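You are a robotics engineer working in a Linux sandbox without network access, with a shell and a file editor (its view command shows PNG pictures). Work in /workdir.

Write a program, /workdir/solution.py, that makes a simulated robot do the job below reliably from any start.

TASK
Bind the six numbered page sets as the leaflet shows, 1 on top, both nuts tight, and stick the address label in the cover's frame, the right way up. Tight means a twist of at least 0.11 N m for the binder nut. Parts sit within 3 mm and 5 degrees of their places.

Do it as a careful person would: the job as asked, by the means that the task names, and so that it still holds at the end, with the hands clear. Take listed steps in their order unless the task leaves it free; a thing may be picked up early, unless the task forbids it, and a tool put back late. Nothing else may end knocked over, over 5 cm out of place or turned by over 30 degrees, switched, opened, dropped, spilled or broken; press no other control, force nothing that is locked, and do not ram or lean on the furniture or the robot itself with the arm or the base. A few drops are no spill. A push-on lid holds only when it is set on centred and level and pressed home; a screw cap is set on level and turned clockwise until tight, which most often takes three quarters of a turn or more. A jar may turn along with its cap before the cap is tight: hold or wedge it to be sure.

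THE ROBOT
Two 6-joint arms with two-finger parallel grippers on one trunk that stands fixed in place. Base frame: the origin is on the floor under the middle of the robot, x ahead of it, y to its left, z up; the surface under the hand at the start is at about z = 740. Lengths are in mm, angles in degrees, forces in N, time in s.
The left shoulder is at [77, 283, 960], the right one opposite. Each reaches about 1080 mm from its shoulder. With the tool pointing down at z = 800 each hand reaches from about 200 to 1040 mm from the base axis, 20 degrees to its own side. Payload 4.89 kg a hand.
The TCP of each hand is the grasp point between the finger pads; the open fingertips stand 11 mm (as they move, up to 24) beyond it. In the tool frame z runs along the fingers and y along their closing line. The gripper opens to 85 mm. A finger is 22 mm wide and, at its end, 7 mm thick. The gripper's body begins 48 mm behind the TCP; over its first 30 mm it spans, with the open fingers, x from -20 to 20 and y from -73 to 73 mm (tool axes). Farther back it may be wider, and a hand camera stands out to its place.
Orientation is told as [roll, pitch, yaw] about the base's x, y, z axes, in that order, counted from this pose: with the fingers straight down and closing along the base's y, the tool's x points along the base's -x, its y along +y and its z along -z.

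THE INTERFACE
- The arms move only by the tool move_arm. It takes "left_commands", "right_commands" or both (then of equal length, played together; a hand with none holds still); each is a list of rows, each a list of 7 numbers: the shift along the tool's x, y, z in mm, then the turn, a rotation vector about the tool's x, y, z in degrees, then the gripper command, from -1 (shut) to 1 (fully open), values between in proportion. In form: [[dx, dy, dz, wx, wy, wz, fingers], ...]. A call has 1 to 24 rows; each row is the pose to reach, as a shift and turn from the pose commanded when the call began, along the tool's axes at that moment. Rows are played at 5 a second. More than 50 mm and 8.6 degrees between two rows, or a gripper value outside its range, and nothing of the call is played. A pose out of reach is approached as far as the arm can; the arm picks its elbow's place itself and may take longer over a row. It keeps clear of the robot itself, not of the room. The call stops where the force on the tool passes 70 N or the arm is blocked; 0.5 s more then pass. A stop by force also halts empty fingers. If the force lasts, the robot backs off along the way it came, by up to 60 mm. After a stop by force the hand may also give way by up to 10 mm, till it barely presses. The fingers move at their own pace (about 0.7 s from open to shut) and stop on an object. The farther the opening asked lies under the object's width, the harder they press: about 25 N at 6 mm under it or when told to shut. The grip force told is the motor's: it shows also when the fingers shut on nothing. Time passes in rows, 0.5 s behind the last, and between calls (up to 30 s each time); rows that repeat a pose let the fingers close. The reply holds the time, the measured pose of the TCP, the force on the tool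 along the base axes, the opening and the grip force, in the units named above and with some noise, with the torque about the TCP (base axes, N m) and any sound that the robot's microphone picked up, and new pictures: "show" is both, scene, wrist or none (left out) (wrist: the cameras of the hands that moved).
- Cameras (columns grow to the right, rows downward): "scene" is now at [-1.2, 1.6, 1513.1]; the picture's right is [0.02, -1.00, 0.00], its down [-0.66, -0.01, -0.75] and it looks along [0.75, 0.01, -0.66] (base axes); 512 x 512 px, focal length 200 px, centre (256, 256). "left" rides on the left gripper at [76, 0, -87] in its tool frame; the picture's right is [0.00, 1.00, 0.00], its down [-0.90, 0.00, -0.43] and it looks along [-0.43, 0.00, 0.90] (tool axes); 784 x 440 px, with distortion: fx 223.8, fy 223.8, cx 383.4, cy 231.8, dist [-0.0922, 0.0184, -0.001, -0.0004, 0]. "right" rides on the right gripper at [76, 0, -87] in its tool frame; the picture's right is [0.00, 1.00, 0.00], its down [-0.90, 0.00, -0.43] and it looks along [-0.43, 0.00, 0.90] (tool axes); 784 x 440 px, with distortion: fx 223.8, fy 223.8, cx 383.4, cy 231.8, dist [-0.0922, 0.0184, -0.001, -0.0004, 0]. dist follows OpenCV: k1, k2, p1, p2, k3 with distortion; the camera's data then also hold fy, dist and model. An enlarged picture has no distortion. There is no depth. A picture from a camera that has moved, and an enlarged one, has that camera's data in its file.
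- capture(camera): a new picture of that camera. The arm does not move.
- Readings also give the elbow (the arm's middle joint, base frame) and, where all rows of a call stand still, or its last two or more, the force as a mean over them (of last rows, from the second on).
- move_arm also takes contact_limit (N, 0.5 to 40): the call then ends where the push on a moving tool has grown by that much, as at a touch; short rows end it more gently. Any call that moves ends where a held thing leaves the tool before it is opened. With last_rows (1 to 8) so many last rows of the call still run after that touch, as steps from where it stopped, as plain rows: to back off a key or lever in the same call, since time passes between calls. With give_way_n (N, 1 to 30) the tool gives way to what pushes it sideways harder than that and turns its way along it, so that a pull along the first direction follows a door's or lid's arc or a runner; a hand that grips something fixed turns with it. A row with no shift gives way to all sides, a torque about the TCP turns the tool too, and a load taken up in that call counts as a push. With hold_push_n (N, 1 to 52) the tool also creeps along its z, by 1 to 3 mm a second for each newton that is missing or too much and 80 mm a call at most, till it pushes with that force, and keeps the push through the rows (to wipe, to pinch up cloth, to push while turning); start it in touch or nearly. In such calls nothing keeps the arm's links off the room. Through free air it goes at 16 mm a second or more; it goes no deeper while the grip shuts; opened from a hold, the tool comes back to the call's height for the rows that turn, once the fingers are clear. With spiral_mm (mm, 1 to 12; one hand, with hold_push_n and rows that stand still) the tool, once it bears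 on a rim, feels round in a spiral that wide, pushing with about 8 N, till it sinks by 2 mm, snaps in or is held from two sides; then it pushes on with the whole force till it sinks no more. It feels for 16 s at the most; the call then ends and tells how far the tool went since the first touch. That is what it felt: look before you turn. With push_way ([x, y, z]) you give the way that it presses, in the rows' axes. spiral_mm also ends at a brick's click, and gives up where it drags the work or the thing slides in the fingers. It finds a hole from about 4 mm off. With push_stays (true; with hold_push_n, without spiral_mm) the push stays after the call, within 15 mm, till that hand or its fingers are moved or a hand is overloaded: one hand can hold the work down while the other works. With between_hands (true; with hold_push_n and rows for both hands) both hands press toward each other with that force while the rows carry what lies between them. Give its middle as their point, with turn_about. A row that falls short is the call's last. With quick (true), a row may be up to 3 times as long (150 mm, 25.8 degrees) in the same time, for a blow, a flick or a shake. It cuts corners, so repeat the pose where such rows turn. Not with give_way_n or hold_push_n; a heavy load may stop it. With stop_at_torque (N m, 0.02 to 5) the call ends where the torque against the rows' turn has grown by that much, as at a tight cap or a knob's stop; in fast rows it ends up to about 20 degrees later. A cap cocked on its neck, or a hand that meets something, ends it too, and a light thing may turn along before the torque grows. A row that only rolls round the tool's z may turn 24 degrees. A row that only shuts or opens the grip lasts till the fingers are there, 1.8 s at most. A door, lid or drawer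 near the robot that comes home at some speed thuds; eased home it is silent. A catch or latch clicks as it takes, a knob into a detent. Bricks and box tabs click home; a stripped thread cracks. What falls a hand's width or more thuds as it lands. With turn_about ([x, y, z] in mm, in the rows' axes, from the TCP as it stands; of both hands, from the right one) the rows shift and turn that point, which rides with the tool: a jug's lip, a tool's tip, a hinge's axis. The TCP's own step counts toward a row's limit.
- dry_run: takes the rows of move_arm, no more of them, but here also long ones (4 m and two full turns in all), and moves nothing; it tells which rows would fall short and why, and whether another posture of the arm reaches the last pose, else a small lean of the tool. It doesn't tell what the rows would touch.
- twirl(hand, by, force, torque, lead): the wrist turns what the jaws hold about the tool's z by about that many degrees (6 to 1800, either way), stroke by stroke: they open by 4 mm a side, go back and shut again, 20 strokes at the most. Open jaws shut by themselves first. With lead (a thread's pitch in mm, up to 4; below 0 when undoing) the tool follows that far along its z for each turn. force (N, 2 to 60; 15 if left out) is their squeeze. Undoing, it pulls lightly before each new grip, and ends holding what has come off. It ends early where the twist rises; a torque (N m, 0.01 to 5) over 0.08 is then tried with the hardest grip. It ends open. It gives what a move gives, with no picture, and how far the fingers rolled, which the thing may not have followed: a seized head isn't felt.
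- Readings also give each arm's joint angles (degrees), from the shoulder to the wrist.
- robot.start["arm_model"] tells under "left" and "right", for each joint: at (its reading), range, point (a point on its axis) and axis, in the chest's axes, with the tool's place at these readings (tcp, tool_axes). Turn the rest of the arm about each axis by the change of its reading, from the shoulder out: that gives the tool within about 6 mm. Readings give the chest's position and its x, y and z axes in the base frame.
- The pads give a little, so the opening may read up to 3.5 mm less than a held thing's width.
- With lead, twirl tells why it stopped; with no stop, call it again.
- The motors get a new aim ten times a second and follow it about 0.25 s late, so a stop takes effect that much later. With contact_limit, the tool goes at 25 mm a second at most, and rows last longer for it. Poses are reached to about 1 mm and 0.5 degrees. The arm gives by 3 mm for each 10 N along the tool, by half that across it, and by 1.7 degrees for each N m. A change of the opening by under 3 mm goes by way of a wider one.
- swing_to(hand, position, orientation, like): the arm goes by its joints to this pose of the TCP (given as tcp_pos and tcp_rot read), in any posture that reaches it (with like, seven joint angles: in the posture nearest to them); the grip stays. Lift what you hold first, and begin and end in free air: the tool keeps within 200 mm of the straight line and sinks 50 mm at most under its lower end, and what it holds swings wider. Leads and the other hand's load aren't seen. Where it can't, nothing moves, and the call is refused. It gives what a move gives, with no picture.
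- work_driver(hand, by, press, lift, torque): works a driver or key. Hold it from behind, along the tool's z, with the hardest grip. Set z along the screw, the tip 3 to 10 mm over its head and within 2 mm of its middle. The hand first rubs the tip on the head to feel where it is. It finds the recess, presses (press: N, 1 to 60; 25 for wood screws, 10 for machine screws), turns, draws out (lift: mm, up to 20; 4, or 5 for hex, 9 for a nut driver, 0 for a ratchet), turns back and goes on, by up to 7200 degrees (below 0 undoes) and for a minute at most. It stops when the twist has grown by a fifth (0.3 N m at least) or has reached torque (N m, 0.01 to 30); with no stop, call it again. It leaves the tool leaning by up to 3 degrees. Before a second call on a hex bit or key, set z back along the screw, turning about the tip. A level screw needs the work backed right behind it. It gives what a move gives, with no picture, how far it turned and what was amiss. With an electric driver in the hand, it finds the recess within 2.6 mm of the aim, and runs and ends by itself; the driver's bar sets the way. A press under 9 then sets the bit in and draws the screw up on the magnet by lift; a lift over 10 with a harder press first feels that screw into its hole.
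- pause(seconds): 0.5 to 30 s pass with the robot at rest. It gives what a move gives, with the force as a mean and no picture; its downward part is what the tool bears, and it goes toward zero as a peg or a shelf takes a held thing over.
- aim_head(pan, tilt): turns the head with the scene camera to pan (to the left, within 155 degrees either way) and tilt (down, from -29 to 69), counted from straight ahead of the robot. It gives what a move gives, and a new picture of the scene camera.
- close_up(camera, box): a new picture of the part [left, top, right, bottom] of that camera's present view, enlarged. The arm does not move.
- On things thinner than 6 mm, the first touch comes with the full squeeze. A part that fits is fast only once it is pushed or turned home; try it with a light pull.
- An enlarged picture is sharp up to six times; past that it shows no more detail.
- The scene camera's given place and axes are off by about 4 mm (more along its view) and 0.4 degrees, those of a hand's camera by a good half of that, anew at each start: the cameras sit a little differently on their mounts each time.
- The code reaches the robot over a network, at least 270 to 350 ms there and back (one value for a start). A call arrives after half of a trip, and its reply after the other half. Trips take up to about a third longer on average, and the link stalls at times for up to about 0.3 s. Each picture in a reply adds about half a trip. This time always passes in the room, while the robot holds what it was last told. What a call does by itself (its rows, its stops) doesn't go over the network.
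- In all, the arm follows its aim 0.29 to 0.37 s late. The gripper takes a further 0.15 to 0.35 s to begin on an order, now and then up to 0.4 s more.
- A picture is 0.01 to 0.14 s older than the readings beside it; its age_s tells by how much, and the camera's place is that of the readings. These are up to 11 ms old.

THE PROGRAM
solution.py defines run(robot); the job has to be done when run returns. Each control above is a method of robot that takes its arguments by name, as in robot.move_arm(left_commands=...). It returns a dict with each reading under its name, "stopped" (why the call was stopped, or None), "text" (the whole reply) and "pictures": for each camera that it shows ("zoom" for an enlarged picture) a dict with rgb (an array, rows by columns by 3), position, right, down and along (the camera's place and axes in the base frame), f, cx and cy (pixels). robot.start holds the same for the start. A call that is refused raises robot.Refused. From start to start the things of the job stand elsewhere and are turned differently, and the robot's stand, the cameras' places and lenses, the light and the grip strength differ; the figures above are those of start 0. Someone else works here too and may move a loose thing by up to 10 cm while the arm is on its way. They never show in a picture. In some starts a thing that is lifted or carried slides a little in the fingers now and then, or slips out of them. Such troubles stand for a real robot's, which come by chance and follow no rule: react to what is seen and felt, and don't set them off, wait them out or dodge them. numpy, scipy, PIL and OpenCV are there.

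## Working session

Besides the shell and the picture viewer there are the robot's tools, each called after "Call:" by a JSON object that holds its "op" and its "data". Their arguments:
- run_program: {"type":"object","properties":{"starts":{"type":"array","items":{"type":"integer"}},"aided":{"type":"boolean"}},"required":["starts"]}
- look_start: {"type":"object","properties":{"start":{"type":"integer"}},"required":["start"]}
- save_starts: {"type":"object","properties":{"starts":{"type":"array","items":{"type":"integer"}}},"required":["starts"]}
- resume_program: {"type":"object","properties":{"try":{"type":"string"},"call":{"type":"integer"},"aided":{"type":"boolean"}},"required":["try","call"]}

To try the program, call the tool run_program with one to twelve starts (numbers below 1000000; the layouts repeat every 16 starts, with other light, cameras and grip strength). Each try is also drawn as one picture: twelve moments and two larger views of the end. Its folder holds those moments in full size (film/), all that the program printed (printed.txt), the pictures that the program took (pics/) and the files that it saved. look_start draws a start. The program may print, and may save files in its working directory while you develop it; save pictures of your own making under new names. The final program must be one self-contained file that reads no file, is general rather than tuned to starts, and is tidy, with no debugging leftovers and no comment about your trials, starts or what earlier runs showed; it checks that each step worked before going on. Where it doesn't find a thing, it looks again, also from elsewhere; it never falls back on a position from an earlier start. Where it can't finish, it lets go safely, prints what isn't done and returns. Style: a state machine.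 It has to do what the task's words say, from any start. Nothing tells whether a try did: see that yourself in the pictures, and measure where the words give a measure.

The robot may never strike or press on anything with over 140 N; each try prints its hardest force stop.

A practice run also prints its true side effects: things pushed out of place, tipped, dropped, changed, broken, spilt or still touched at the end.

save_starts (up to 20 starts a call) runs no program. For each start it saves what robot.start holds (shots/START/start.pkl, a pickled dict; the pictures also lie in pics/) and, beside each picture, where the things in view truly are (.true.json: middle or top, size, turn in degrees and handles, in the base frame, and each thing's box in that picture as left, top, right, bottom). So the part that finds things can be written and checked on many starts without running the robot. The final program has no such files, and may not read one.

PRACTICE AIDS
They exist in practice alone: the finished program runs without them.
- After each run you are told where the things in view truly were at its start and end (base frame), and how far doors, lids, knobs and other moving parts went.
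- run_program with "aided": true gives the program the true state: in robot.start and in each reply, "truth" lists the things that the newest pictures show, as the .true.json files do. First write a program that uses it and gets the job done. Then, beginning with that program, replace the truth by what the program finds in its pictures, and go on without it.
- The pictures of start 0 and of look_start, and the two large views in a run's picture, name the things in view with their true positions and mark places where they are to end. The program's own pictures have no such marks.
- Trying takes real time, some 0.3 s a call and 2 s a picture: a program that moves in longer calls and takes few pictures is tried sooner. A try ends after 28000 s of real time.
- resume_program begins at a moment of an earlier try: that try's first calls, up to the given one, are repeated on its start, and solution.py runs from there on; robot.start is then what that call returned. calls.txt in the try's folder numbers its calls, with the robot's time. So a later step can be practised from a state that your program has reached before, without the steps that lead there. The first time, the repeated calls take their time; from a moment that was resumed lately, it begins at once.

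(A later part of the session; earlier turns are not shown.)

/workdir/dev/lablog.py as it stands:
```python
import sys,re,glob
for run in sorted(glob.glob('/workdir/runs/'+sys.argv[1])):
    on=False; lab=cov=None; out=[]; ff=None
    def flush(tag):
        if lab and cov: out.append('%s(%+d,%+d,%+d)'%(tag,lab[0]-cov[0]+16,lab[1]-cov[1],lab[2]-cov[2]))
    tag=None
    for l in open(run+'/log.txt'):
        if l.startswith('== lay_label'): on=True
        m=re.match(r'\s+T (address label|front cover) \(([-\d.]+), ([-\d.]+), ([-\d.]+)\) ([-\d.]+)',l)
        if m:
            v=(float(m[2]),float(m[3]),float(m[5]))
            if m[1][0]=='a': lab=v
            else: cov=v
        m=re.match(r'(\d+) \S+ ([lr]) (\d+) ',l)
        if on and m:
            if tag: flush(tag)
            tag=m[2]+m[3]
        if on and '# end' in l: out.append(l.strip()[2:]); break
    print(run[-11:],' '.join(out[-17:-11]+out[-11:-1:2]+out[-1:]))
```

Call:
{"op": "run_program", "data": {"starts": [200,201,202,203,204,205,206,207,208,209,210,211], "aided": true}}

```text
start 200: the program ran to its end; ended at 1262 s after 629 calls; force stops 0; side effects: none; picture: runs/048_start200/film.png
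truly, at the start (base frame, mm): red page set middle [755.0, 340.0, 839.0], turned -90.0 degrees; orange page set middle [857.0, 340.0, 851.0], turned -90.0 degrees; yellow page set middle [687.0, 340.0, 831.0], turned -90.0 degrees; green page set middle [823.0, 340.0, 847.0], turned -90.0 degrees; blue page set middle [721.0, 340.0, 835.0], turned -90.0 degrees; purple page set middle [789.0, 340.0, 843.0], turned -90.0 degrees; front cover middle [891.0, 340.0, 846.0], turned -90.0 degrees; address label middle [851.0, -256.0, 815.0], turned -104.0 degrees; clamp bar middle [683.0, -249.0, 744.0], turned -51.0 degrees; binder nut middle [889.0, -136.0, 746.0], turned -102.0 degrees; binder nut middle [722.0, -109.0, 746.0], turned 58.0 degrees; post binder middle [810.0, 50.0, 818.0], turned -90.0 degrees
truly, at the end (base frame, mm): red page set middle [801.0, 49.0, 816.0], turned -91.0 degrees; orange page set middle [800.0, 49.0, 814.0], turned -91.0 degrees; yellow page set middle [801.0, 51.0, 811.0], turned -91.0 degrees; green page set middle [801.0, 51.0, 809.0], turned -91.0 degrees; blue page set middle [801.0, 51.0, 807.0], turned -91.0 degrees; purple page set middle [801.0, 50.0, 804.0], turned -91.0 degrees; front cover middle [809.0, 49.0, 818.0], turned -91.0 degrees; address label middle [792.0, 50.0, 819.0], turned -92.0 degrees; clamp bar middle [872.0, 49.0, 824.0], turned 89.0 degrees; binder nut middle [872.0, 89.0, 834.0], turned 129.0 degrees; binder nut middle [870.0, 9.0, 834.0], turned -20.0 degrees
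The binder is bound and labelled.

start 201: the program ran to its end; ended at 1265 s after 660 calls; force stops 0; side effects: none; picture: runs/048_start201/film.png
truly, at the start (base frame, mm): red page set middle [755.0, 290.0, 839.0], turned -90.0 degrees; orange page set middle [857.0, 290.0, 851.0], turned -90.0 degrees; yellow page set middle [687.0, 290.0, 831.0], turned -90.0 degrees; green page set middle [823.0, 290.0, 847.0], turned -90.0 degrees; blue page set middle [721.0, 290.0, 835.0], turned -90.0 degrees; purple page set middle [789.0, 290.0, 843.0], turned -90.0 degrees; front cover middle [891.0, 290.0, 846.0], turned -90.0 degrees; address label middle [874.0, -375.0, 815.0], turned -105.0 degrees; clamp bar middle [712.0, -232.0, 744.0], turned 72.0 degrees; binder nut middle [816.0, -231.0, 746.0], turned -80.0 degrees; binder nut middle [752.0, -390.0, 746.0], turned -8.0 degrees
truly, at the end (base frame, mm): red page set middle [802.0, -1.0, 816.0], turned -91.0 degrees; orange page set middle [802.0, 0.0, 814.0], turned -90.0 degrees; yellow page set middle [802.0, 0.0, 811.0], turned -91.0 degrees; green page set middle [802.0, 0.0, 809.0], turned -91.0 degrees; blue page set middle [802.0, -1.0, 807.0], turned -90.0 degrees; purple page set middle [802.0, 0.0, 804.0], turned -90.0 degrees; front cover middle [811.0, 0.0, 818.0], turned -91.0 degrees; address label middle [796.0, -1.0, 819.0], turned -91.0 degrees; clamp bar middle [873.0, -1.0, 824.0], turned 89.0 degrees; binder nut middle [872.0, -41.0, 834.0], turned -148.0 degrees; binder nut middle [873.0, 39.0, 834.0], turned -72.0 degrees
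set_bar: the clamp bar does not go over the post
pick_nut: stopped in row 7 (right hand): the held thing left the tool; the commanded pose is now the measured one
The part has slipped out of the fingers.
The binder is bound and labelled.

start 202: the program ran to its end; ended at 1266 s after 624 calls; force stops 0; side effects: none; picture: runs/048_start202/film.png
truly, at the start (base frame, mm): red page set middle [755.0, 90.0, 839.0], turned -90.0 degrees; orange page set middle [857.0, 90.0, 851.0], turned -90.0 degrees; yellow page set middle [687.0, 90.0, 831.0], turned -90.0 degrees; green page set middle [823.0, 90.0, 847.0], turned -90.0 degrees; blue page set middle [721.0, 90.0, 835.0], turned -90.0 degrees; purple page set middle [789.0, 90.0, 843.0], turned -90.0 degrees; front cover middle [891.0, 90.0, 846.0], turned -90.0 degrees; address label middle [743.0, -595.0, 815.0], turned -75.0 degrees; clamp bar middle [931.0, -78.0, 744.0], turned 104.0 degrees; binder nut middle [843.0, -450.0, 746.0], turned -95.0 degrees; binder nut middle [765.0, -377.0, 746.0], turned 75.0 degrees; post binder middle [810.0, -200.0, 818.0], turned -90.0 degrees; label feeder middle [790.0, -582.0, 777.0], turned -75.0 degrees
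truly, at the end (base frame, mm): red page set middle [803.0, -201.0, 816.0], turned -90.0 degrees; orange page set middle [802.0, -201.0, 814.0], turned -90.0 degrees; yellow page set middle [803.0, -199.0, 811.0], turned -90.0 degrees; green page set middle [803.0, -199.0, 809.0], turned -90.0 degrees; blue page set middle [803.0, -199.0, 807.0], turned -90.0 degrees; purple page set middle [802.0, -199.0, 804.0], turned -90.0 degrees; front cover middle [812.0, -201.0, 818.0], turned -90.0 degrees; address label middle [798.0, -202.0, 819.0], turned -91.0 degrees; clamp bar middle [874.0, -201.0, 824.0], turned -90.0 degrees; binder nut middle [873.0, -240.0, 834.0], turned 175.0 degrees; binder nut middle [873.0, -160.0, 834.0], turned -1.0 degrees
pick_sheet: stopped in row 9 (left hand): the held thing left the tool; the commanded pose is now the measured one
The part has slipped out of the fingers.
The binder is bound and labelled.

start 203: the program ran to its end; ended at 1268 s after 625 calls; force stops 0; side effects: none; picture: runs/048_start203/film.png
truly, at the start (base frame, mm): red page set middle [805.0, 240.0, 839.0], turned -90.0 degrees; orange page set middle [907.0, 240.0, 851.0], turned -90.0 degrees; yellow page set middle [737.0, 240.0, 831.0], turned -90.0 degrees; green page set middle [873.0, 240.0, 847.0], turned -90.0 degrees; blue page set middle [771.0, 240.0, 835.0], turned -90.0 degrees; purple page set middle [839.0, 240.0, 843.0], turned -90.0 degrees; front cover middle [941.0, 240.0, 846.0], turned -90.0 degrees; address label middle [751.0, -423.0, 815.0], turned -68.0 degrees; clamp bar middle [940.0, -258.0, 744.0], turned -20.0 degrees; binder nut middle [722.0, -148.0, 746.0], turned -34.0 degrees; binder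 nut middle [788.0, -271.0, 746.0], turned 89.0 degrees
truly, at the end (base frame, mm): red page set middle [851.0, -49.0, 816.0], turned -91.0 degrees; orange page set middle [851.0, -48.0, 814.0], turned -91.0 degrees; yellow page set middle [851.0, -50.0, 811.0], turned -91.0 degrees; green page set middle [851.0, -49.0, 809.0], turned -91.0 degrees; blue page set middle [851.0, -49.0, 807.0], turned -91.0 degrees; purple page set middle [850.0, -49.0, 804.0], turned -91.0 degrees; front cover middle [859.0, -49.0, 818.0], turned -91.0 degrees; address label middle [842.0, -49.0, 819.0], turned -92.0 degrees; clamp bar middle [922.0, -51.0, 824.0], turned 89.0 degrees; binder nut middle [922.0, -11.0, 834.0], turned -113.0 degrees; binder nut middle [921.0, -91.0, 834.0], turned 33.0 degrees
The binder is bound and labelled.

start 204: the program ran to its end; ended at 1323 s after 642 calls; force stops 0; side effects: none; picture: runs/048_start204/film.png
truly, at the start (base frame, mm): red page set middle [755.0, 340.0, 839.0], turned -90.0 degrees; orange page set middle [857.0, 340.0, 851.0], turned -90.0 degrees; yellow page set middle [687.0, 340.0, 831.0], turned -90.0 degrees; green page set middle [823.0, 340.0, 847.0], turned -90.0 degrees; blue page set middle [721.0, 340.0, 835.0], turned -90.0 degrees; purple page set middle [789.0, 340.0, 843.0], turned -90.0 degrees; front cover middle [891.0, 340.0, 846.0], turned -90.0 degrees; address label middle [876.0, -253.0, 815.0], turned -89.0 degrees; clamp bar middle [752.0, -115.0, 744.0], turned 1.0 degrees; binder nut middle [832.0, -223.0, 746.0], turned 29.0 degrees; binder nut middle [715.0, -287.0, 746.0], turned 124.0 degrees; post binder middle [810.0, 50.0, 818.0], turned -90.0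 degrees
truly, at the end (base frame, mm): red page set middle [803.0, 50.0, 816.0], turned -90.0 degrees; orange page set middle [803.0, 50.0, 814.0], turned -90.0 degrees; yellow page set middle [803.0, 50.0, 811.0], turned -90.0 degrees; green page set middle [803.0, 50.0, 809.0], turned -90.0 degrees; blue page set middle [803.0, 50.0, 807.0], turned -90.0 degrees; purple page set middle [803.0, 50.0, 804.0], turned -90.0 degrees; front cover middle [812.0, 49.0, 818.0], turned -90.0 degrees; address label middle [795.0, 50.0, 819.0], turned -91.0 degrees; clamp bar middle [874.0, 49.0, 824.0], turned 90.0 degrees; binder nut middle [874.0, 90.0, 834.0], turned -32.0 degrees; binder nut middle [874.0, 10.0, 834.0], turned 57.0 degrees
The binder is bound and labelled.

start 205: the program ran to its end; ended at 1156 s after 578 calls; force stops 0; side effects: none; picture: runs/048_start205/film.png
truly, at the start (base frame, mm): red page set middle [755.0, 290.0, 839.0], turned -90.0 degrees; orange page set middle [857.0, 290.0, 851.0], turned -90.0 degrees; yellow page set middle [687.0, 290.0, 831.0], turned -90.0 degrees; green page set middle [823.0, 290.0, 847.0], turned -90.0 degrees; blue page set middle [721.0, 290.0, 835.0], turned -90.0 degrees; purple page set middle [789.0, 290.0, 843.0], turned -90.0 degrees; front cover middle [891.0, 290.0, 846.0], turned -90.0 degrees; address label middle [786.0, -387.0, 815.0], turned -98.0 degrees; clamp bar middle [656.0, -106.0, 744.0], turned -123.0 degrees; binder nut middle [846.0, -174.0, 746.0], turned -74.0 degrees; binder nut middle [850.0, -261.0, 746.0], turned -40.0 degrees; post binder middle [810.0, 0.0, 818.0], turned -90.0 degrees
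truly, at the end (base frame, mm): red page set middle [802.0, 0.0, 816.0], turned -90.0 degrees; orange page set middle [803.0, 1.0, 814.0], turned -90.0 degrees; yellow page set middle [803.0, -1.0, 811.0], turned -90.0 degrees; green page set middle [803.0, 0.0, 809.0], turned -90.0 degrees; blue page set middle [802.0, 0.0, 807.0], turned -90.0 degrees; purple page set middle [803.0, 0.0, 804.0], turned -90.0 degrees; front cover middle [812.0, -1.0, 818.0], turned -90.0 degrees; address label middle [794.0, -1.0, 819.0], turned -91.0 degrees; clamp bar middle [874.0, -1.0, 824.0], turned -90.0 degrees; binder nut middle [874.0, 40.0, 834.0], turned -177.0 degrees; binder nut middle [873.0, -40.0, 834.0], turned -115.0 degrees
The binder is bound and labelled.

start 206: the program ran to its end; ended at 1312 s after 671 calls; force stops 0; side effects: none; picture: runs/048_start206/film.png
truly, at the start (base frame, mm): red page set middle [805.0, 190.0, 839.0], turned -90.0 degrees; orange page set middle [907.0, 190.0, 851.0], turned -90.0 degrees; yellow page set middle [737.0, 190.0, 831.0], turned -90.0 degrees; green page set middle [873.0, 190.0, 847.0], turned -90.0 degrees; blue page set middle [771.0, 190.0, 835.0], turned -90.0 degrees; purple page set middle [839.0, 190.0, 843.0], turned -90.0 degrees; front cover middle [941.0, 190.0, 846.0], turned -90.0 degrees; address label middle [724.0, -498.0, 815.0], turned -78.0 degrees; clamp bar middle [945.0, -340.0, 744.0], turned 67.0 degrees; binder nut middle [702.0, -345.0, 746.0], turned 89.0 degrees; binder nut middle [806.0, -264.0, 746.0], turned -93.0 degrees; post binder middle [860.0, -100.0, 818.0], turned -90.0 degrees
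truly, at the end (base frame, mm): red page set middle [852.0, -100.0, 816.0], turned -91.0 degrees; orange page set middle [851.0, -100.0, 814.0], turned -91.0 degrees; yellow page set middle [851.0, -100.0, 811.0], turned -91.0 degrees; green page set middle [852.0, -101.0, 809.0], turned -91.0 degrees; blue page set middle [852.0, -101.0, 807.0], turned -91.0 degrees; purple page set middle [852.0, -101.0, 804.0], turned -91.0 degrees; front cover middle [860.0, -100.0, 818.0], turned -91.0 degrees; address label middle [846.0, -101.0, 819.0], turned -93.0 degrees; clamp bar middle [922.0, -102.0, 824.0], turned -91.0 degrees; binder nut middle [922.0, -141.0, 834.0], turned 19.0 degrees; binder nut middle [923.0, -62.0, 834.0], turned 138.0 degrees
pick_bar: the clamp bar is not between the fingers
pick_nut: stopped in row 7 (right hand): the held thing left the tool; the commanded pose is now the measured one
The part has slipped out of the fingers.
The binder is bound and labelled.

start 207: the program ran to its end; ended at 1195 s after 615 calls; force stops 0; side effects: none; picture: runs/048_start207/film.png
truly, at the start (base frame, mm): red page set middle [755.0, 190.0, 839.0], turned -90.0 degrees; orange page set middle [857.0, 190.0, 851.0], turned -90.0 degrees; yellow page set middle [687.0, 190.0, 831.0], turned -90.0 degrees; green page set middle [823.0, 190.0, 847.0], turned -90.0 degrees; blue page set middle [721.0, 190.0, 835.0], turned -90.0 degrees; purple page set middle [789.0, 190.0, 843.0], turned -90.0 degrees; front cover middle [891.0, 190.0, 846.0], turned -90.0 degrees; address label middle [846.0, -418.0, 815.0], turned -75.0 degrees; clamp bar middle [707.0, -574.0, 744.0], turned -107.0 degrees; binder nut middle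 [771.0, -440.0, 746.0], turned -177.0 degrees; binder nut middle [771.0, -379.0, 746.0], turned 120.0 degrees; post binder middle [810.0, -100.0, 818.0], turned -90.0 degrees; label feeder middle [894.0, -405.0, 777.0], turned -75.0 degrees
truly, at the end (base frame, mm): red page set middle [803.0, -100.0, 816.0], turned -90.0 degrees; orange page set middle [803.0, -100.0, 814.0], turned -90.0 degrees; yellow page set middle [803.0, -100.0, 811.0], turned -90.0 degrees; green page set middle [802.0, -100.0, 809.0], turned -90.0 degrees; blue page set middle [803.0, -101.0, 807.0], turned -90.0 degrees; purple page set middle [803.0, -100.0, 804.0], turned -90.0 degrees; front cover middle [811.0, -100.0, 818.0], turned -90.0 degrees; address label middle [795.0, -101.0, 819.0], turned -91.0 degrees; clamp bar middle [874.0, -100.0, 824.0], turned -90.0 degrees; binder nut middle [873.0, -61.0, 834.0], turned 126.0 degrees; binder nut middle [873.0, -141.0, 834.0], turned 53.0 degrees
The binder is bound and labelled.

start 208: the program ran to its end; ended at 1292 s after 617 calls; force stops 0; side effects: none; picture: runs/048_start208/film.png
truly, at the start (base frame, mm): red page set middle [755.0, 290.0, 839.0], turned -90.0 degrees; orange page set middle [857.0, 290.0, 851.0], turned -90.0 degrees; yellow page set middle [687.0, 290.0, 831.0], turned -90.0 degrees; green page set middle [823.0, 290.0, 847.0], turned -90.0 degrees; blue page set middle [721.0, 290.0, 835.0], turned -90.0 degrees; purple page set middle [789.0, 290.0, 843.0], turned -90.0 degrees; front cover middle [891.0, 290.0, 846.0], turned -90.0 degrees; address label middle [882.0, -410.0, 815.0], turned -88.0 degrees; clamp bar middle [695.0, -38.0, 744.0], turned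 -96.0 degrees; binder nut middle [956.0, -254.0, 746.0], turned -116.0 degrees; binder nut middle [714.0, -234.0, 746.0], turned 123.0 degrees; post binder middle [810.0, 0.0, 818.0], turned -90.0 degrees
truly, at the end (base frame, mm): red page set middle [803.0, 0.0, 816.0], turned -90.0 degrees; orange page set middle [802.0, 0.0, 814.0], turned -90.0 degrees; yellow page set middle [803.0, 0.0, 811.0], turned -90.0 degrees; green page set middle [802.0, 0.0, 809.0], turned -90.0 degrees; blue page set middle [803.0, 0.0, 807.0], turned -90.0 degrees; purple page set middle [803.0, 0.0, 804.0], turned -90.0 degrees; front cover middle [812.0, -1.0, 818.0], turned -90.0 degrees; address label middle [795.0, 0.0, 819.0], turned -91.0 degrees; clamp bar middle [873.0, -1.0, 824.0], turned -90.0 degrees; binder nut middle [873.0, 40.0, 834.0], turned 174.0 degrees; binder nut middle [873.0, -40.0, 834.0], turned 69.0 degrees
pick_sheet: stopped in row 8 (left hand): the held thing left the tool; the commanded pose is now the measured one
The part has slipped out of the fingers.
The binder is bound and labelled.

start 209: the program ran to its end; ended at 1450 s after 669 calls; force stops 0; side effects: none; picture: runs/048_start209/film.png
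truly, at the start (base frame, mm): red page set middle [805.0, 390.0, 839.0], turned -90.0 degrees; orange page set middle [907.0, 390.0, 851.0], turned -90.0 degrees; yellow page set middle [737.0, 390.0, 831.0], turned -90.0 degrees; green page set middle [873.0, 390.0, 847.0], turned -90.0 degrees; blue page set middle [771.0, 390.0, 835.0], turned -90.0 degrees; purple page set middle [839.0, 390.0, 843.0], turned -90.0 degrees; front cover middle [941.0, 390.0, 846.0], turned -90.0 degrees; address label middle [835.0, -320.0, 815.0], turned -69.0 degrees; binder nut middle [751.0, -171.0, 746.0], turned -49.0 degrees; binder nut middle [740.0, -16.0, 746.0], turned -126.0 degrees; post binder middle [860.0, 100.0, 818.0], turned -90.0 degrees
truly, at the end (base frame, mm): red page set middle [853.0, 99.0, 816.0], turned -90.0 degrees; orange page set middle [853.0, 100.0, 814.0], turned -90.0 degrees; yellow page set middle [853.0, 100.0, 811.0], turned -90.0 degrees; green page set middle [853.0, 100.0, 809.0], turned -90.0 degrees; blue page set middle [853.0, 100.0, 807.0], turned -90.0 degrees; purple page set middle [853.0, 100.0, 804.0], turned -90.0 degrees; front cover middle [862.0, 99.0, 818.0], turned -90.0 degrees; address label middle [845.0, 100.0, 819.0], turned -92.0 degrees; clamp bar middle [924.0, 99.0, 824.0], turned 90.0 degrees; binder nut middle [924.0, 140.0, 834.0], turned -113.0 degrees; binder nut middle [924.0, 60.0, 834.0], turned 151.0 degrees
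pick_bar: the clamp bar is not under the fingertips
The binder is bound and labelled.

start 210: the program ran to its end; ended at 1328 s after 626 calls; force stops 0; side effects: none; picture: runs/048_start210/film.png
truly, at the start (base frame, mm): red page set middle [755.0, 340.0, 839.0], turned -90.0 degrees; orange page set middle [857.0, 340.0, 851.0], turned -90.0 degrees; yellow page set middle [687.0, 340.0, 831.0], turned -90.0 degrees; green page set middle [823.0, 340.0, 847.0], turned -90.0 degrees; blue page set middle [721.0, 340.0, 835.0], turned -90.0 degrees; purple page set middle [789.0, 340.0, 843.0], turned -90.0 degrees; front cover middle [891.0, 340.0, 846.0], turned -90.0 degrees; address label middle [855.0, -332.0, 815.0], turned -94.0 degrees; clamp bar middle [688.0, 8.0, 744.0], turned -98.0 degrees; binder nut middle [933.0, -111.0, 746.0], turned -97.0 degrees; binder nut middle [792.0, -148.0, 746.0], turned 69.0 degrees; post binder middle [810.0, 50.0, 818.0], turned -90.0 degrees
truly, at the end (base frame, mm): red page set middle [801.0, 49.0, 816.0], turned -91.0 degrees; orange page set middle [801.0, 49.0, 814.0], turned -91.0 degrees; yellow page set middle [801.0, 50.0, 811.0], turned -91.0 degrees; green page set middle [801.0, 50.0, 809.0], turned -91.0 degrees; blue page set middle [801.0, 50.0, 807.0], turned -91.0 degrees; purple page set middle [801.0, 50.0, 804.0], turned -91.0 degrees; front cover middle [810.0, 49.0, 818.0], turned -91.0 degrees; address label middle [793.0, 50.0, 819.0], turned -92.0 degrees; clamp bar middle [871.0, 49.0, 824.0], turned -91.0 degrees; binder nut middle [872.0, 89.0, 834.0], turned 146.0 degrees; binder nut middle [871.0, 9.0, 834.0], turned -15.0 degrees
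The binder is bound and labelled.

start 211: the program ran to its end; ended at 1196 s after 601 calls; force stops 0; side effects: none; picture: runs/048_start211/film.png
truly, at the start (base frame, mm): red page set middle [755.0, 290.0, 839.0], turned -90.0 degrees; orange page set middle [857.0, 290.0, 851.0], turned -90.0 degrees; yellow page set middle [687.0, 290.0, 831.0], turned -90.0 degrees; green page set middle [823.0, 290.0, 847.0], turned -90.0 degrees; blue page set middle [721.0, 290.0, 835.0], turned -90.0 degrees; purple page set middle [789.0, 290.0, 843.0], turned -90.0 degrees; front cover middle [891.0, 290.0, 846.0], turned -90.0 degrees; address label middle [869.0, -389.0, 815.0], turned -84.0 degrees; clamp bar middle [921.0, -261.0, 744.0], turned -22.0 degrees; binder nut middle [721.0, -178.0, 746.0], turned 172.0 degrees; binder nut middle [788.0, -243.0, 746.0], turned 129.0 degrees; post binder middle [810.0, 0.0, 818.0], turned -90.0 degrees
truly, at the end (base frame, mm): red page set middle [801.0, 0.0, 816.0], turned -91.0 degrees; orange page set middle [802.0, 0.0, 814.0], turned -91.0 degrees; yellow page set middle [802.0, 0.0, 811.0], turned -91.0 degrees; green page set middle [802.0, 0.0, 809.0], turned -91.0 degrees; blue page set middle [802.0, -1.0, 807.0], turned -91.0 degrees; purple page set middle [802.0, 0.0, 804.0], turned -91.0 degrees; front cover middle [810.0, -1.0, 818.0], turned -91.0 degrees; address label middle [795.0, -1.0, 819.0], turned -91.0 degrees; clamp bar middle [873.0, -2.0, 824.0], turned 89.0 degrees; binder nut middle [873.0, 39.0, 834.0], turned 108.0 degrees; binder nut middle [872.0, -41.0, 834.0], turned 58.0 degrees
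The binder is bound and labelled.
```

```bash
cd /workdir/dev; cat nutlog.py | head -40; python3 lablog.py '048*' 2>&1 | cut -c1-220 | tail -40
```

```text
import sys,re
run=sys.argv[1]; lim=int(sys.argv[2]) if len(sys.argv)>2 else 60; skip=int(sys.argv[3]) if len(sys.argv)>3 else 0
nuts={}; out=[]; hand=None
for l in open('/workdir/runs/%s/log.txt'%run):
    m=re.match(r'\s+T binder nut \(([-\d.]+), ([-\d.]+), ([-\d.]+)\) ([-\d.]+)',l)
    if m and float(m[3])>830 and float(m[3])<841: nuts[round(float(m[2])/40+0.0)]=(float(m[1]),float(m[2]),float(m[4]))
    m=re.match(r'(\d+) \S+ ([lr]) \d+ \[(.*?)\] \[(.*?)\] F \[(.*?)\] T \[(.*?)\] w (\S+)',l)
    if m: hand=(m[1],m[2],eval(m[3]),eval(m[4]),eval(m[5]),float(m[7]))
    if l.startswith('== turn') or l.startswith('== finish'): out.append(l.strip())
    if '# creep' in l or re.search('# probe -?1 ',l):
        p=l.split(); y=hand[2][1]
        ks=sorted(nuts,key=lambda k:abs(nuts[k][1]-y)); n=nuts[ks[0]]; o=nuts[ks[-1]]
        out.append('%s %s s%s %7.1f tw %5.2f hand %6.1f nut %5.0f rel %5.1f w %.1f F %s  n %s,%s other %s'%(hand[0],hand[1],p[2],float(p[3]),float(p[4]),hand[3][2],n[2],(hand[3][2]-n[2])%360,hand[5],hand[4],n[0],n[1],o))
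print('\n'.join(out[skip:skip+lim]))
48_start200 l1(+0,+2,-1) l4(+0,+2,-1) l12(-1,+2,-1) l1(-1,+2,-1) l5(-1,+2,-1) l12(-1,+2,-1) l1(-1,+2,-1) l12(-1,+2,-1) l5(-1,+2,-1) l1(+0,+1,-1) l12(+0,+1,-1) end 1.194 [-0.84  1.06  0.3 ] -1.0
48_start201 l1(+1,+0,-1) l4(+1,+0,-1) l12(+0,+0,-1) l1(+0,+0,-1) l5(+0,+0,-1) l12(+1,-1,+0) l1(+1,-1,+0) l12(+0,-1,+0) l5(+0,-1,+0) l1(+1,-1,+0) l12(+1,-1,+0) end 1.074 [ 0.68 -0.93  0.3 ] -0.5
48_start202 l1(+2,-2,-1) l4(+2,-2,-1) l12(+2,-2,-1) l1(+2,-2,-1) l5(+2,-2,-1) l12(+2,-2,-1) l1(+2,-2,-1) l12(+2,-2,-1) l5(+2,-2,-1) l1(+2,-2,-1) l12(+2,-2,-1) end 1.111 [ 1.59 -1.08  0.3 ] -0.5
48_start203 l1(-1,+1,-1) l4(-1,+1,-1) l12(-1,+1,-1) l1(-1,+1,-1) l5(-1,+1,-1) l12(-1,+1,-1) l1(-1,+1,-1) l12(+0,+1,-1) l5(+0,+1,-1) l1(+1,+0,-1) l12(+1,+0,-1) end 1.223 [-1.5   0.35  0.3 ] -1.0
48_start204 l1(-1,+1,-2) l4(-1,+1,-2) l12(+2,+1,-1) l1(+2,+1,-1) l5(+2,+1,-1) l12(+3,+1,-1) l1(+3,+1,-1) l12(-1,+1,-1) l5(-1,+1,-1) l1(-1,+1,-1) l12(-1,+1,-1) end 1.198 [-1.34  1.42  0.3 ] -1.5
48_start205 l1(-1,+0,+0) l4(-1,+0,+0) l12(-1,+1,-1) l1(-1,+1,-1) l5(-1,+1,-1) l12(-1,+1,-1) l1(-1,+1,-1) l12(-2,+1,-1) l5(-2,+1,-1) l1(-2,+0,-1) l12(-2,+0,-1) end 1.126 [-1.34  0.39  0.3 ] -0.5
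48_start206 l1(+3,-2,-1) l4(+3,-2,-1) l12(+3,-2,-1) l1(+3,-2,-1) l5(+3,-2,-1) l12(+3,-2,-1) l1(+3,-2,-1) l12(+3,-2,-1) l5(+3,-2,-1) l1(+2,-1,-2) l12(+2,-1,-2) end 1.187 [ 1.97 -0.45  0.3 ] -2.0
48_start207 l1(+0,-1,+0) l4(+0,-1,+0) l12(+1,-1,-1) l1(+1,-1,-1) l5(+1,-1,-1) l12(+0,-2,-1) l1(+0,-2,-1) l12(+0,-1,-1) l5(+0,-1,-1) l1(+0,-1,-1) l12(+0,-1,-1) end 1.185 [ 0.3  -1.16  0.3 ] -0.5
48_start208 l1(+2,+1,+0) l4(+2,+1,+0) l12(+2,+1,+0) l1(+2,+1,+0) l5(+2,+1,+0) l12(+2,+1,+0) l1(+2,+1,+0) l12(-1,+1,-1) l5(+0,+1,-1) l1(-1,+1,-1) l12(-1,+1,-1) end 1.273 [-1.04  0.87  0.3 ] -1.0
48_start209 l1(-1,+1,-3) l4(-1,+1,-3) l12(+4,+1,-3) l1(+4,+1,-3) l5(+4,+1,-3) l12(+6,+1,-2) l1(+6,+1,-2) l12(-1,+1,-2) l5(-1,+1,-2) l1(-1,+1,-2) l12(-1,+1,-2) end 1.207 [-1.28  0.85  0.3 ] -2.0
48_start210 l1(-1,+1,-2) l4(-1,+1,-2) l12(-1,+1,-2) l1(-1,+1,-2) l5(-1,+1,-2) l12(+0,+2,-1) l1(+0,+2,-1) l12(+0,+2,-1) l5(+0,+2,-1) l1(+0,+1,-1) l12(+0,+1,-1) end 1.179 [-0.83  1.07  0.3 ] -2.0
48_start211 l1(+3,-1,+1) l4(+3,-1,+1) l12(+3,-1,+1) l1(+3,-1,+1) l5(+3,-1,+1) l12(+3,-1,+1) l1(+3,-1,+1) l12(+3,-1,+1) l5(+3,-1,+1) l1(+3,-1,+1) l12(+3,-1,+1) end 1.164 [ 1.62 -0.28  0.3 ] 0.5
```

```bash
cd /workdir/runs; for d in 048_start*; do echo "== $d"; grep -E '^== turn_nut|# creep' $d/log.txt | awk '/turn_nut/{if(s!="")print s; s="  "} /creep/{s=s" "$4":"$5} END{print s}' | cut -c1-400; done
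```

```text
== 048_start200
   2148.247:0.035 2153.247:0.027 2158.247:0.052 2166.061:0.077 2171.061:0.034 2176.061:0.066 2181.061:0.051 2186.061:0.094 2191.061:0.051 2196.061:0.052 2201.061:0.047 2220.547:0.06 2225.547:0.097 2230.547:0.088 2235.547:0.121 2240.547:0.135 2245.547:0.148 2250.547:0.184
   2187.692:0.025 2192.692:0.047 2197.692:0.07 2202.692:0.07 2207.692:0.075 2212.692:0.077 2217.692:0.07 2222.692:0.13 2227.692:0.165
   2255.547:0.095 2260.547:0.093 2265.547:0.088 2270.547:0.068 2275.547:0.06 2280.547:-0.033 2285.547:0.132 2290.547:0.171
   2232.692:0.047 2237.692:0.022 2242.692:-0.035 2254.373:0.134 2259.373:0.186
== 048_start201
   2163.614:0.035 2168.614:0.025 2173.614:-0.008 2179.214:0.038 2184.214:0.055 2189.214:0.068 2194.214:0.078 2199.214:0.083 2204.214:0.085 2209.214:0.105 2214.214:0.115 2219.214:0.116 2224.214:0.12 2229.214:0.153 2234.214:0.173
   2203.617:0.022 2208.617:0.059 2213.617:0.05 2218.617:0.063 2223.617:0.082 2228.617:0.091 2233.617:0.11 2238.617:0.133 2243.617:0.125 2248.617:0.152 2250.0:0.14 2255.0:0.151 2260.0:0.098
   2239.214:0.077 2244.214:0.073 2249.214:0.019 2254.214:-0.042 2259.214:0.0 2266.004:0.131 2271.004:0.144 2276.004:0.14 2281.004:0.112 2286.004:0.111
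   2265.0:0.148 2270.0:0.147 2275.0:0.122 2280.0:0.103
== 048_start202
   2163.857:0.042 2168.857:0.04 2173.857:0.047 2179.957:0.055 2184.957:0.052 2189.957:0.053 2194.957:0.077 2199.957:0.088 2204.957:0.097 2209.957:0.099 2214.957:0.09 2219.957:0.098 2224.957:0.085 2229.957:0.005 2234.957:-0.051 2239.957:0.096 2244.957:0.122 2249.957:0.139 2250.0:0.117 2255.0:0.155 2260.0:0.18
   2200.261:0.025 2205.261:0.05 2210.261:0.053 2216.461:0.102 2221.461:0.113 2226.461:0.132 2231.461:0.177
   2265.0:-0.095 2270.0:0.135 2275.0:0.128 2280.0:0.163
   2236.461:0.072 2241.461:-0.043 2246.461:-0.048 2251.461:0.165
== 048_start203
   2159.426:0.031 2160.0:0.019 2165.0:0.054 2173.826:0.039 2178.826:0.071 2183.826:0.033 2188.826:0.079 2193.826:0.073 2198.826:0.101 2203.826:0.085 2208.826:0.129 2213.826:0.141 2218.826:0.119 2223.826:0.14 2228.826:0.214
   2199.652:0.065 2204.652:0.047 2209.652:-0.07 2214.652:0.056 2219.652:0.069 2224.652:0.069 2229.652:0.08 2234.652:0.109 2239.652:0.129 2244.652:0.162
   2233.826:0.091 2238.826:0.079 2243.826:-0.015 2248.826:-0.032 2253.826:0.132 2258.826:0.144 2263.826:0.164
   2249.652:0.145 2254.652:0.16
== 048_start204
   2167.874:0.04 2172.874:0.05 2177.874:0.052 2183.419:0.003 2188.419:0.013 2193.419:-0.016 2207.96:0.042 2212.96:0.046 2217.96:0.05 2223.56:0.041 2228.56:0.095 2233.56:0.111 2238.56:0.127 2243.56:0.15 2248.56:0.164
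   2207.286:0.04 2212.286:0.065 2217.286:0.04 2222.286:0.07 2227.286:0.07 2232.286:0.075 2237.286:0.098 2242.286:0.126 2247.286:0.118 2250.0:0.15 2255.0:0.147 2260.0:0.183
   2253.56:0.091 2258.56:0.08 2263.56:0.09 2268.56:0.082 2273.56:-0.003 2278.56:-0.094 2283.56:0.088 2288.56:0.131 2293.56:0.124 2298.56:0.132 2303.56:0.19
   2265.0:0.028 2270.0:0.155 2275.0:0.17
== 048_start205
   2157.451:0.027 2162.451:0.033 2167.451:0.043 2173.851:0.048 2178.851:0.022 2183.851:0.069 2188.851:0.049 2193.851:0.068 2198.851:0.048 2203.851:-0.045 2208.851:0.07 2213.851:0.078 2218.851:0.082 2223.851:0.099 2228.851:0.115 2233.851:0.132 2238.851:0.117 2243.851:0.107 2248.851:0.175
   2223.797:0.055 2228.797:0.065 2233.797:0.086 2238.797:0.103 2243.797:0.085 2248.797:0.107 2250.0:0.094 2255.0:0.132 2260.0:0.127 2265.0:0.16
   2253.851:0.13 2258.851:0.18
   2270.0:0.007 2275.0:-0.055 2280.0:0.127 2285.0:0.179
== 048_start206
   2149.72:0.03 2154.72:0.035 2159.72:0.025 2167.32:0.02 2172.32:0.05 2177.32:0.008 2195.52:0.053 2200.52:0.058 2205.52:0.078 2210.52:0.082 2215.52:0.11 2220.52:0.092 2225.52:0.115 2230.52:0.133 2235.52:0.135 2240.52:0.163
   2208.116:0.074 2213.116:0.095 2218.116:0.105 2223.116:0.12 2228.116:0.073 2233.116:0.046 2238.116:-0.019 2243.116:-0.075 2248.116:0.07 2253.116:0.111 2258.116:0.15 2263.116:0.154 2268.116:0.18
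   2245.52:0.108 2250.52:0.121 2255.52:0.109 2260.52:0.074 2265.52:0.03 2270.52:-0.033 2275.52:0.008 2282.389:0.15 2287.389:0.16
   2273.116:0.022 2278.116:-0.015 2283.116:0.093 2288.116:0.158 2293.116:0.181
== 048_start207
   2162.268:0.012 2167.268:0.035 2172.268:0.03 2178.268:0.02 2183.268:0.023 2188.268:0.0 2205.068:0.04 2210.068:0.079 2215.068:0.042 2220.068:0.098 2225.068:0.097 2230.068:0.105 2235.068:0.098 2240.068:0.113 2245.068:0.128 2250.0:0.114 2255.0:0.103 2260.0:0.11
   2188.072:0.04 2193.072:0.045 2198.072:0.043 2204.372:0.055 2209.372:0.067 2214.372:0.072 2219.372:0.107 2224.372:0.117 2229.372:0.157 2234.372:0.157 2239.372:0.16 2244.372:0.116 2249.372:0.128
   2265.0:0.112 2270.0:0.123 2275.0:0.183
   2254.372:0.085 2259.372:0.09 2264.372:0.043 2269.372:0.02 2274.372:-0.04 2286.17:0.153 2291.17:0.138 2296.17:0.142 2301.17:0.12 2306.17:0.088
== 048_start208
   2160.258:0.038 2165.258:0.04 2170.258:0.045 2176.158:0.032 2181.158:0.058 2186.158:0.057 2191.158:0.073 2196.158:0.076 2201.158:0.093 2206.158:0.075 2211.158:0.045 2216.158:0.002 2221.158:-0.029 2228.458:0.092 2233.458:0.137 2238.458:0.136 2243.458:0.165
   2208.316:0.035 2213.316:0.052 2218.316:0.032 2235.516:0.057 2240.516:0.07 2245.516:0.072 2250.0:0.105 2255.0:0.112 2260.0:0.119 2265.0:0.149 2270.0:0.178
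   2248.458:0.108 2253.458:0.16
   2275.0:0.076 2280.0:0.015 2285.0:-0.04 2290.0:0.11 2295.0:0.157 2300.0:0.174
== 048_start209
   2203.277:0.036 2208.277:0.066 2213.277:0.067 2218.277:0.085 2223.277:0.109 2228.277:0.112 2233.277:0.137 2238.277:0.147 2243.277:0.148 2248.277:0.158 2253.277:0.167
   2207.984:0.03 2212.984:0.051 2217.984:0.043 2223.584:0.067 2228.584:0.085 2233.584:0.103 2238.584:0.104 2243.584:0.132 2248.584:0.142 2253.584:0.14 2258.584:0.162
   2258.277:0.136 2263.277:0.133 2268.277:0.102 2273.277:0.112 2278.277:0.126
   2263.584:0.117 2268.584:0.155 2273.584:0.135
== 048_start210
   2159.771:0.037 2160.0:0.043 2165.0:0.017 2174.285:0.043 2179.285:0.055 2184.285:0.046 2189.285:0.077 2194.285:0.097 2199.285:0.08 2204.285:0.103 2209.285:0.141 2214.285:0.143 2219.285:0.154 2224.285:0.17
   2206.371:0.041 2211.371:0.063 2216.371:0.074 2221.371:0.068 2226.371:0.104 2231.371:0.103 2236.371:0.101 2241.371:0.114 2246.371:0.145 2250.0:0.15 2255.0:0.157 2260.0:0.167
   2229.285:-0.045 2234.285:0.129 2239.285:0.116 2244.285:0.149 2249.285:0.149 2254.285:0.152 2259.285:0.206
   2265.0:-0.027 2270.0:0.12 2275.0:0.162
== 048_start211
   2157.563:0.04 2162.563:0.054 2167.563:0.053 2174.563:0.037 2179.563:0.04 2184.563:0.062 2189.563:0.079 2194.563:0.079 2199.563:0.097 2204.563:0.07 2209.563:0.041 2214.563:-0.035 2219.563:0.068 2224.563:0.063 2229.563:0.085 2234.563:0.095 2239.563:0.118 2244.563:0.133 2249.563:0.143 2250.0:0.113 2255.0:0.178
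   2206.203:0.04 2211.203:0.057 2216.203:0.063 2221.203:0.111 2226.203:0.101 2231.203:0.086 2236.203:0.097 2241.203:0.169
   2260.0:0.133 2265.0:0.138 2270.0:0.193
   2246.203:0.134 2251.203:0.134 2256.203:0.11 2261.203:0.096 2266.203:0.093 2271.203:0.071 2276.203:0.03 2281.203:-0.025 2286.203:0.11 2291.203:0.167
```

```bash
cd /workdir/dev; python3 nutlog.py 048_start204 100 | cut -c1-140; python3 nutlog.py 048_start207 100 | cut -c1-140 | tail -36
```

```text
== turn_nut after call 236
306 r s-1  2167.9 tw  0.04 hand   88.3 nut   135 rel 313.3 w 23.8 F (-1.1, -1.1, -0.2)  n 870.0,9.0 other (870.0, 9.0, 135.0)
310 r s-1  2172.9 tw  0.05 hand   83.1 nut   130 rel 313.1 w 23.8 F (-0.2, -0.6, -0.7)  n 870.0,9.0 other (870.0, 9.0, 130.0)
314 r s-1  2177.9 tw  0.05 hand   77.9 nut   125 rel 312.9 w 23.8 F (-0.1, -0.1, 0.7)  n 870.0,9.0 other (870.0, 9.0, 125.0)
319 r s-1  2183.4 tw  0.00 hand   72.5 nut   122 rel 310.5 w 23.8 F (0.5, 0.4, 2.5)  n 870.0,9.0 other (870.0, 9.0, 122.0)
323 r s-1  2188.4 tw  0.01 hand   67.3 nut   122 rel 305.3 w 23.6 F (1.3, -0.3, 1.2)  n 870.0,9.0 other (870.0, 9.0, 122.0)
327 r s-1  2193.4 tw -0.02 hand   62.1 nut   122 rel 300.1 w 23.2 F (0.6, 0.3, 0.2)  n 870.0,9.0 other (870.0, 9.0, 122.0)
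332 r s-1  2208.0 tw  0.04 hand   48.0 nut   115 rel 293.0 w 22.3 F (1.5, -0.5, 0.5)  n 869.0,9.0 other (869.0, 9.0, 115.0)
336 r s-1  2213.0 tw  0.05 hand   42.9 nut   110 rel 292.9 w 21.8 F (2.2, -0.4, -0.1)  n 868.0,9.0 other (868.0, 9.0, 110.0)
340 r s-1  2218.0 tw  0.05 hand   37.7 nut   105 rel 292.7 w 21.8 F (0.2, 0.1, -0.6)  n 868.0,9.0 other (868.0, 9.0, 105.0)
345 r s-1  2223.6 tw  0.04 hand   32.6 nut   100 rel 292.6 w 21.8 F (0.1, -0.3, 1.7)  n 868.0,8.0 other (868.0, 8.0, 100.0)
349 r s-1  2228.6 tw  0.10 hand   27.6 nut    95 rel 292.6 w 21.8 F (-0.1, -2.4, 3.3)  n 868.0,9.0 other (868.0, 9.0, 95.0)
353 r s-1  2233.6 tw  0.11 hand   22.5 nut    90 rel 292.5 w 21.8 F (0.2, -2.8, 2.5)  n 868.0,9.0 other (868.0, 9.0, 90.0)
357 r s-1  2238.6 tw  0.13 hand   17.6 nut    86 rel 291.6 w 22.6 F (-0.3, -2.9, 2.6)  n 868.0,9.0 other (868.0, 9.0, 86.0)
361 r s-1  2243.6 tw  0.15 hand   12.6 nut    81 rel 291.6 w 22.6 F (0.7, -5.0, 1.3)  n 869.0,9.0 other (869.0, 9.0, 81.0)
365 r s-1  2248.6 tw  0.16 hand    7.8 nut    77 rel 290.8 w 22.6 F (0.2, -4.5, 0.7)  n 869.0,10.0 other (869.0, 10.0, 77.0)
== turn_nut after call 410
462 l s1  2207.3 tw  0.04 hand  -91.5 nut    21 rel 247.5 w 21.9 F (0.1, 0.2, 2.5)  n 870.0,89.0 other (870.0, 9.0, 78.0)
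466 l s1  2212.3 tw  0.07 hand  -96.7 nut    16 rel 247.3 w 21.9 F (0.3, -0.2, 2.5)  n 870.0,89.0 other (870.0, 9.0, 78.0)
470 l s1  2217.3 tw  0.04 hand -101.5 nut    11 rel 247.5 w 21.9 F (0.4, -1.6, 3.2)  n 870.0,89.0 other (870.0, 9.0, 78.0)
474 l s1  2222.3 tw  0.07 hand -106.5 nut     6 rel 247.5 w 21.9 F (1.9, -0.4, 3.0)  n 870.0,89.0 other (869.0, 9.0, 77.0)
478 l s1  2227.3 tw  0.07 hand -111.5 nut     1 rel 247.5 w 21.9 F (0.1, 1.4, 3.0)  n 870.0,89.0 other (869.0, 9.0, 77.0)
482 l s1  2232.3 tw  0.07 hand -116.8 nut    -4 rel 247.2 w 22.5 F (0.0, 0.2, 2.8)  n 870.0,89.0 other (869.0, 9.0, 77.0)
486 l s1  2237.3 tw  0.10 hand -121.7 nut    -8 rel 246.3 w 22.5 F (1.3, 0.2, 1.8)  n 870.0,89.0 other (869.0, 9.0, 77.0)
490 l s1  2242.3 tw  0.13 hand -126.7 nut   -13 rel 246.3 w 22.5 F (1.1, -0.6, 3.5)  n 869.0,88.0 other (868.0, 8.0, 77.0)
494 l s1  2247.3 tw  0.12 hand -131.9 nut   -18 rel 246.1 w 22.5 F (-0.5, -0.7, 2.6)  n 869.0,88.0 other (867.0, 9.0, 76.0)
498 l s1  2250.0 tw  0.15 hand -134.4 nut   -20 rel 245.6 w 22.5 F (0.7, -0.2, 2.7)  n 869.0,88.0 other (867.0, 9.0, 76.0)
505 l s1  2255.0 tw  0.15 hand   85.4 nut   -25 rel 110.4 w 22.2 F (-0.5, 2.6, -0.4)  n 870.0,88.0 other (867.0, 8.0, 76.0)
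509 l s1  2260.0 tw  0.18 hand   80.5 nut   -29 rel 109.5 w 22.2 F (0.0, -0.2, -2.3)  n 870.0,88.0 other (867.0, 9.0, 76.0)
== turn_nut after call 516
521 l s-1  2253.6 tw  0.09 hand   35.7 nut    74 rel 321.7 w 23.6 F (-1.6, 3.5, -0.8)  n 868.0,9.0 other (870.0, 88.0, -29.0)
525 l s-1  2258.6 tw  0.08 hand   30.6 nut    73 rel 317.6 w 24.1 F (-3.3, 3.5, 0.4)  n 868.0,8.0 other (870.0, 88.0, -29.0)
529 l s-1  2263.6 tw  0.09 hand   25.7 nut    73 rel 312.7 w 24.1 F (-2.8, 2.7, 0.6)  n 868.0,9.0 other (871.0, 88.0, -29.0)
533 l s-1  2268.6 tw  0.08 hand   20.7 nut    73 rel 307.7 w 23.7 F (-2.6, 3.6, 0.7)  n 868.0,9.0 other (871.0, 88.0, -29.0)
537 l s-1  2273.6 tw -0.00 hand   15.4 nut    73 rel 302.4 w 23.3 F (0.3, -0.2, -0.9)  n 868.0,9.0 other (871.0, 88.0, -29.0)
541 l s-1  2278.6 tw -0.09 hand   10.4 nut    74 rel 296.4 w 22.9 F (-1.3, 3.6, 0.1)  n 868.0,8.0 other (871.0, 88.0, -29.0)
545 l s-1  2283.6 tw  0.09 hand    6.1 nut    73 rel 293.1 w 21.9 F (-0.1, 2.7, 0.2)  n 869.0,8.0 other (871.0, 88.0, -29.0)
549 l s-1  2288.6 tw  0.13 hand    0.7 nut    69 rel 291.7 w 22.6 F (-1.4, 3.0, -0.9)  n 869.0,8.0 other (871.0, 88.0, -29.0)
553 l s-1  2293.6 tw  0.12 hand   -4.2 nut    64 rel 291.8 w 22.6 F (-0.5, 4.5, 0.2)  n 869.0,8.0 other (871.0, 88.0, -29.0)
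557 l s-1  2298.6 tw  0.13 hand   -9.4 nut    60 rel 290.6 w 22.6 F (0.0, 2.9, -0.9)  n 869.0,8.0 other (871.0, 88.0, -29.0)
561 l s-1  2303.6 tw  0.19 hand  -14.1 nut    55 rel 290.9 w 22.6 F (0.4, 3.6, 0.3)  n 869.0,8.0 other (871.0, 88.0, -29.0)
== turn_nut after call 568
573 l s1  2265.0 tw  0.03 hand   85.3 nut   -29 rel 114.3 w 22.3 F (3.0, 0.5, 2.9)  n 869.0,89.0 other (867.0, 9.0, 56.0)
577 l s1  2270.0 tw  0.15 hand   80.5 nut   -30 rel 110.5 w 22.3 F (1.1, -0.1, 2.2)  n 869.0,88.0 other (867.0, 9.0, 55.0)
581 l s1  2275.0 tw  0.17 hand   75.8 nut   -34 rel 109.8 w 22.3 F (0.8, -1.5, 2.4)  n 869.0,88.0 other (866.0, 9.0, 55.0)
== finish after call 638
317 r s-1  2235.1 tw  0.10 hand  -78.2 nut    81 rel 200.8 w 22.2 F (1.6, -2.3, 0.2)  n 871.0,-140.0 other (871.0, -139.0, 81.0)
321 r s-1  2240.1 tw  0.11 hand  -83.2 nut    76 rel 200.8 w 22.2 F (0.2, -2.8, 0.4)  n 871.0,-139.0 other (871.0, -140.0, 81.0)
325 r s-1  2245.1 tw  0.13 hand  -88.3 nut    71 rel 200.7 w 22.2 F (-1.3, -0.6, 1.1)  n 871.0,-139.0 other (871.0, -140.0, 81.0)
329 r s-1  2250.0 tw  0.11 hand  -93.2 nut    67 rel 199.8 w 22.2 F (-0.9, -2.1, 0.9)  n 870.0,-140.0 other (871.0, -139.0, 71.0)
336 r s-1  2255.0 tw  0.10 hand  126.7 nut    71 rel  55.7 w 23.0 F (-1.4, -1.1, 0.6)  n 871.0,-139.0 other (871.0, -140.0, 66.0)
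340 r s-1  2260.0 tw  0.11 hand  121.6 nut    66 rel  55.6 w 23.6 F (0.0, 0.1, 0.2)  n 871.0,-140.0 other (871.0, -139.0, 71.0)
== turn_nut after call 381
432 r s1  2188.1 tw  0.04 hand  -26.3 nut   177 rel 156.7 w 22.1 F (1.1, 0.1, -0.8)  n 872.0,-61.0 other (870.0, -141.0, 65.0)
436 r s1  2193.1 tw  0.04 hand  -31.4 nut   171 rel 157.6 w 22.1 F (-0.4, -0.2, 0.4)  n 872.0,-61.0 other (870.0, -141.0, 65.0)
440 r s1  2198.1 tw  0.04 hand  -36.4 nut   166 rel 157.6 w 22.1 F (-0.3, 0.2, -0.5)  n 872.0,-61.0 other (870.0, -141.0, 65.0)
445 r s1  2204.4 tw  0.06 hand  -42.1 nut   161 rel 156.9 w 22.1 F (-0.7, -0.7, -0.2)  n 872.0,-61.0 other (870.0, -140.0, 65.0)
449 r s1  2209.4 tw  0.07 hand  -47.3 nut   155 rel 157.7 w 22.1 F (0.2, -1.5, 0.3)  n 872.0,-61.0 other (870.0, -141.0, 65.0)
453 r s1  2214.4 tw  0.07 hand  -52.7 nut   150 rel 157.3 w 22.1 F (0.0, -0.5, 0.2)  n 872.0,-61.0 other (870.0, -141.0, 65.0)
457 r s1  2219.4 tw  0.11 hand  -57.7 nut   146 rel 156.3 w 22.4 F (-1.9, -2.6, 0.3)  n 872.0,-61.0 other (870.0, -141.0, 65.0)
461 r s1  2224.4 tw  0.12 hand  -62.7 nut   141 rel 156.3 w 22.4 F (-0.5, -2.6, 0.0)  n 872.0,-60.0 other (871.0, -140.0, 65.0)
465 r s1  2229.4 tw  0.16 hand  -67.6 nut   137 rel 155.4 w 22.4 F (0.0, -3.1, 1.1)  n 872.0,-61.0 other (871.0, -140.0, 65.0)
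469 r s1  2234.4 tw  0.16 hand  -72.7 nut   132 rel 155.3 w 22.4 F (-0.5, -3.1, -0.3)  n 872.0,-61.0 other (871.0, -140.0, 65.0)
473 r s1  2239.4 tw  0.16 hand  -78.0 nut   128 rel 154.0 w 22.8 F (-1.6, -1.7, 0.0)  n 872.0,-61.0 other (871.0, -140.0, 65.0)
477 r s1  2244.4 tw  0.12 hand  -83.2 nut   127 rel 149.8 w 23.0 F (-0.2, -0.1, -1.2)  n 872.0,-61.0 other (871.0, -140.0, 65.0)
481 r s1  2249.4 tw  0.13 hand  -87.9 nut   127 rel 145.1 w 23.8 F (-2.2, 0.0, -0.9)  n 872.0,-61.0 other (871.0, -140.0, 65.0)
== turn_nut after call 488
494 r s-1  2265.0 tw  0.11 hand  127.0 nut    61 rel  66.0 w 22.4 F (-1.3, 0.1, 0.1)  n 872.0,-140.0 other (873.0, -60.0, 127.0)
498 r s-1  2270.0 tw  0.12 hand  121.8 nut    56 rel  65.8 w 22.4 F (0.6, -0.9, 0.1)  n 872.0,-140.0 other (873.0, -60.0, 127.0)
502 r s-1  2275.0 tw  0.18 hand  117.0 nut    51 rel  66.0 w 22.4 F (-0.9, -0.4, 0.9)  n 872.0,-140.0 other (873.0, -60.0, 127.0)
== turn_nut after call 509
514 r s1  2254.4 tw  0.09 hand  131.6 nut   127 rel   4.6 w 24.1 F (-0.7, -1.4, -0.2)  n 872.0,-60.0 other (871.0, -141.0, 51.0)
518 r s1  2259.4 tw  0.09 hand  126.7 nut   127 rel 359.7 w 24.1 F (0.2, 0.0, -2.0)  n 872.0,-60.0 other (871.0, -141.0, 51.0)
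522 r s1  2264.4 tw  0.04 hand  121.4 nut   127 rel 354.4 w 23.5 F (-1.8, -1.3, -2.6)  n 872.0,-60.0 other (871.0, -140.0, 51.0)
526 r s1  2269.4 tw  0.02 hand  116.2 nut   127 rel 349.2 w 23.5 F (0.9, -0.6, -0.4)  n 872.0,-60.0 other (871.0, -140.0, 52.0)
530 r s1  2274.4 tw -0.04 hand  111.5 nut   127 rel 344.5 w 23.2 F (0.4, -2.1, 0.3)  n 871.0,-60.0 other (871.0, -140.0, 52.0)
535 r s1  2286.2 tw  0.15 hand  100.6 nut   128 rel 332.6 w 22.4 F (-3.7, -0.7, -0.5)  n 871.0,-61.0 other (870.0, -141.0, 51.0)
539 r s1  2291.2 tw  0.14 hand   95.7 nut   125 rel 330.7 w 22.5 F (-5.0, -1.1, -1.1)  n 872.0,-61.0 other (870.0, -141.0, 51.0)
543 r s1  2296.2 tw  0.14 hand   90.6 nut   124 rel 326.6 w 23.3 F (-1.2, -2.2, -0.7)  n 872.0,-61.0 other (870.0, -141.0, 51.0)
547 r s1  2301.2 tw  0.12 hand   85.1 nut   124 rel 321.1 w 23.3 F (-0.9, -2.6, -0.6)  n 872.0,-60.0 other (870.0, -140.0, 51.0)
551 r s1  2306.2 tw  0.09 hand   79.9 nut   124 rel 315.9 w 23.7 F (-1.9, -0.7, 0.0)  n 872.0,-60.0 other (870.0, -140.0, 51.0)
== finish after call 611
```

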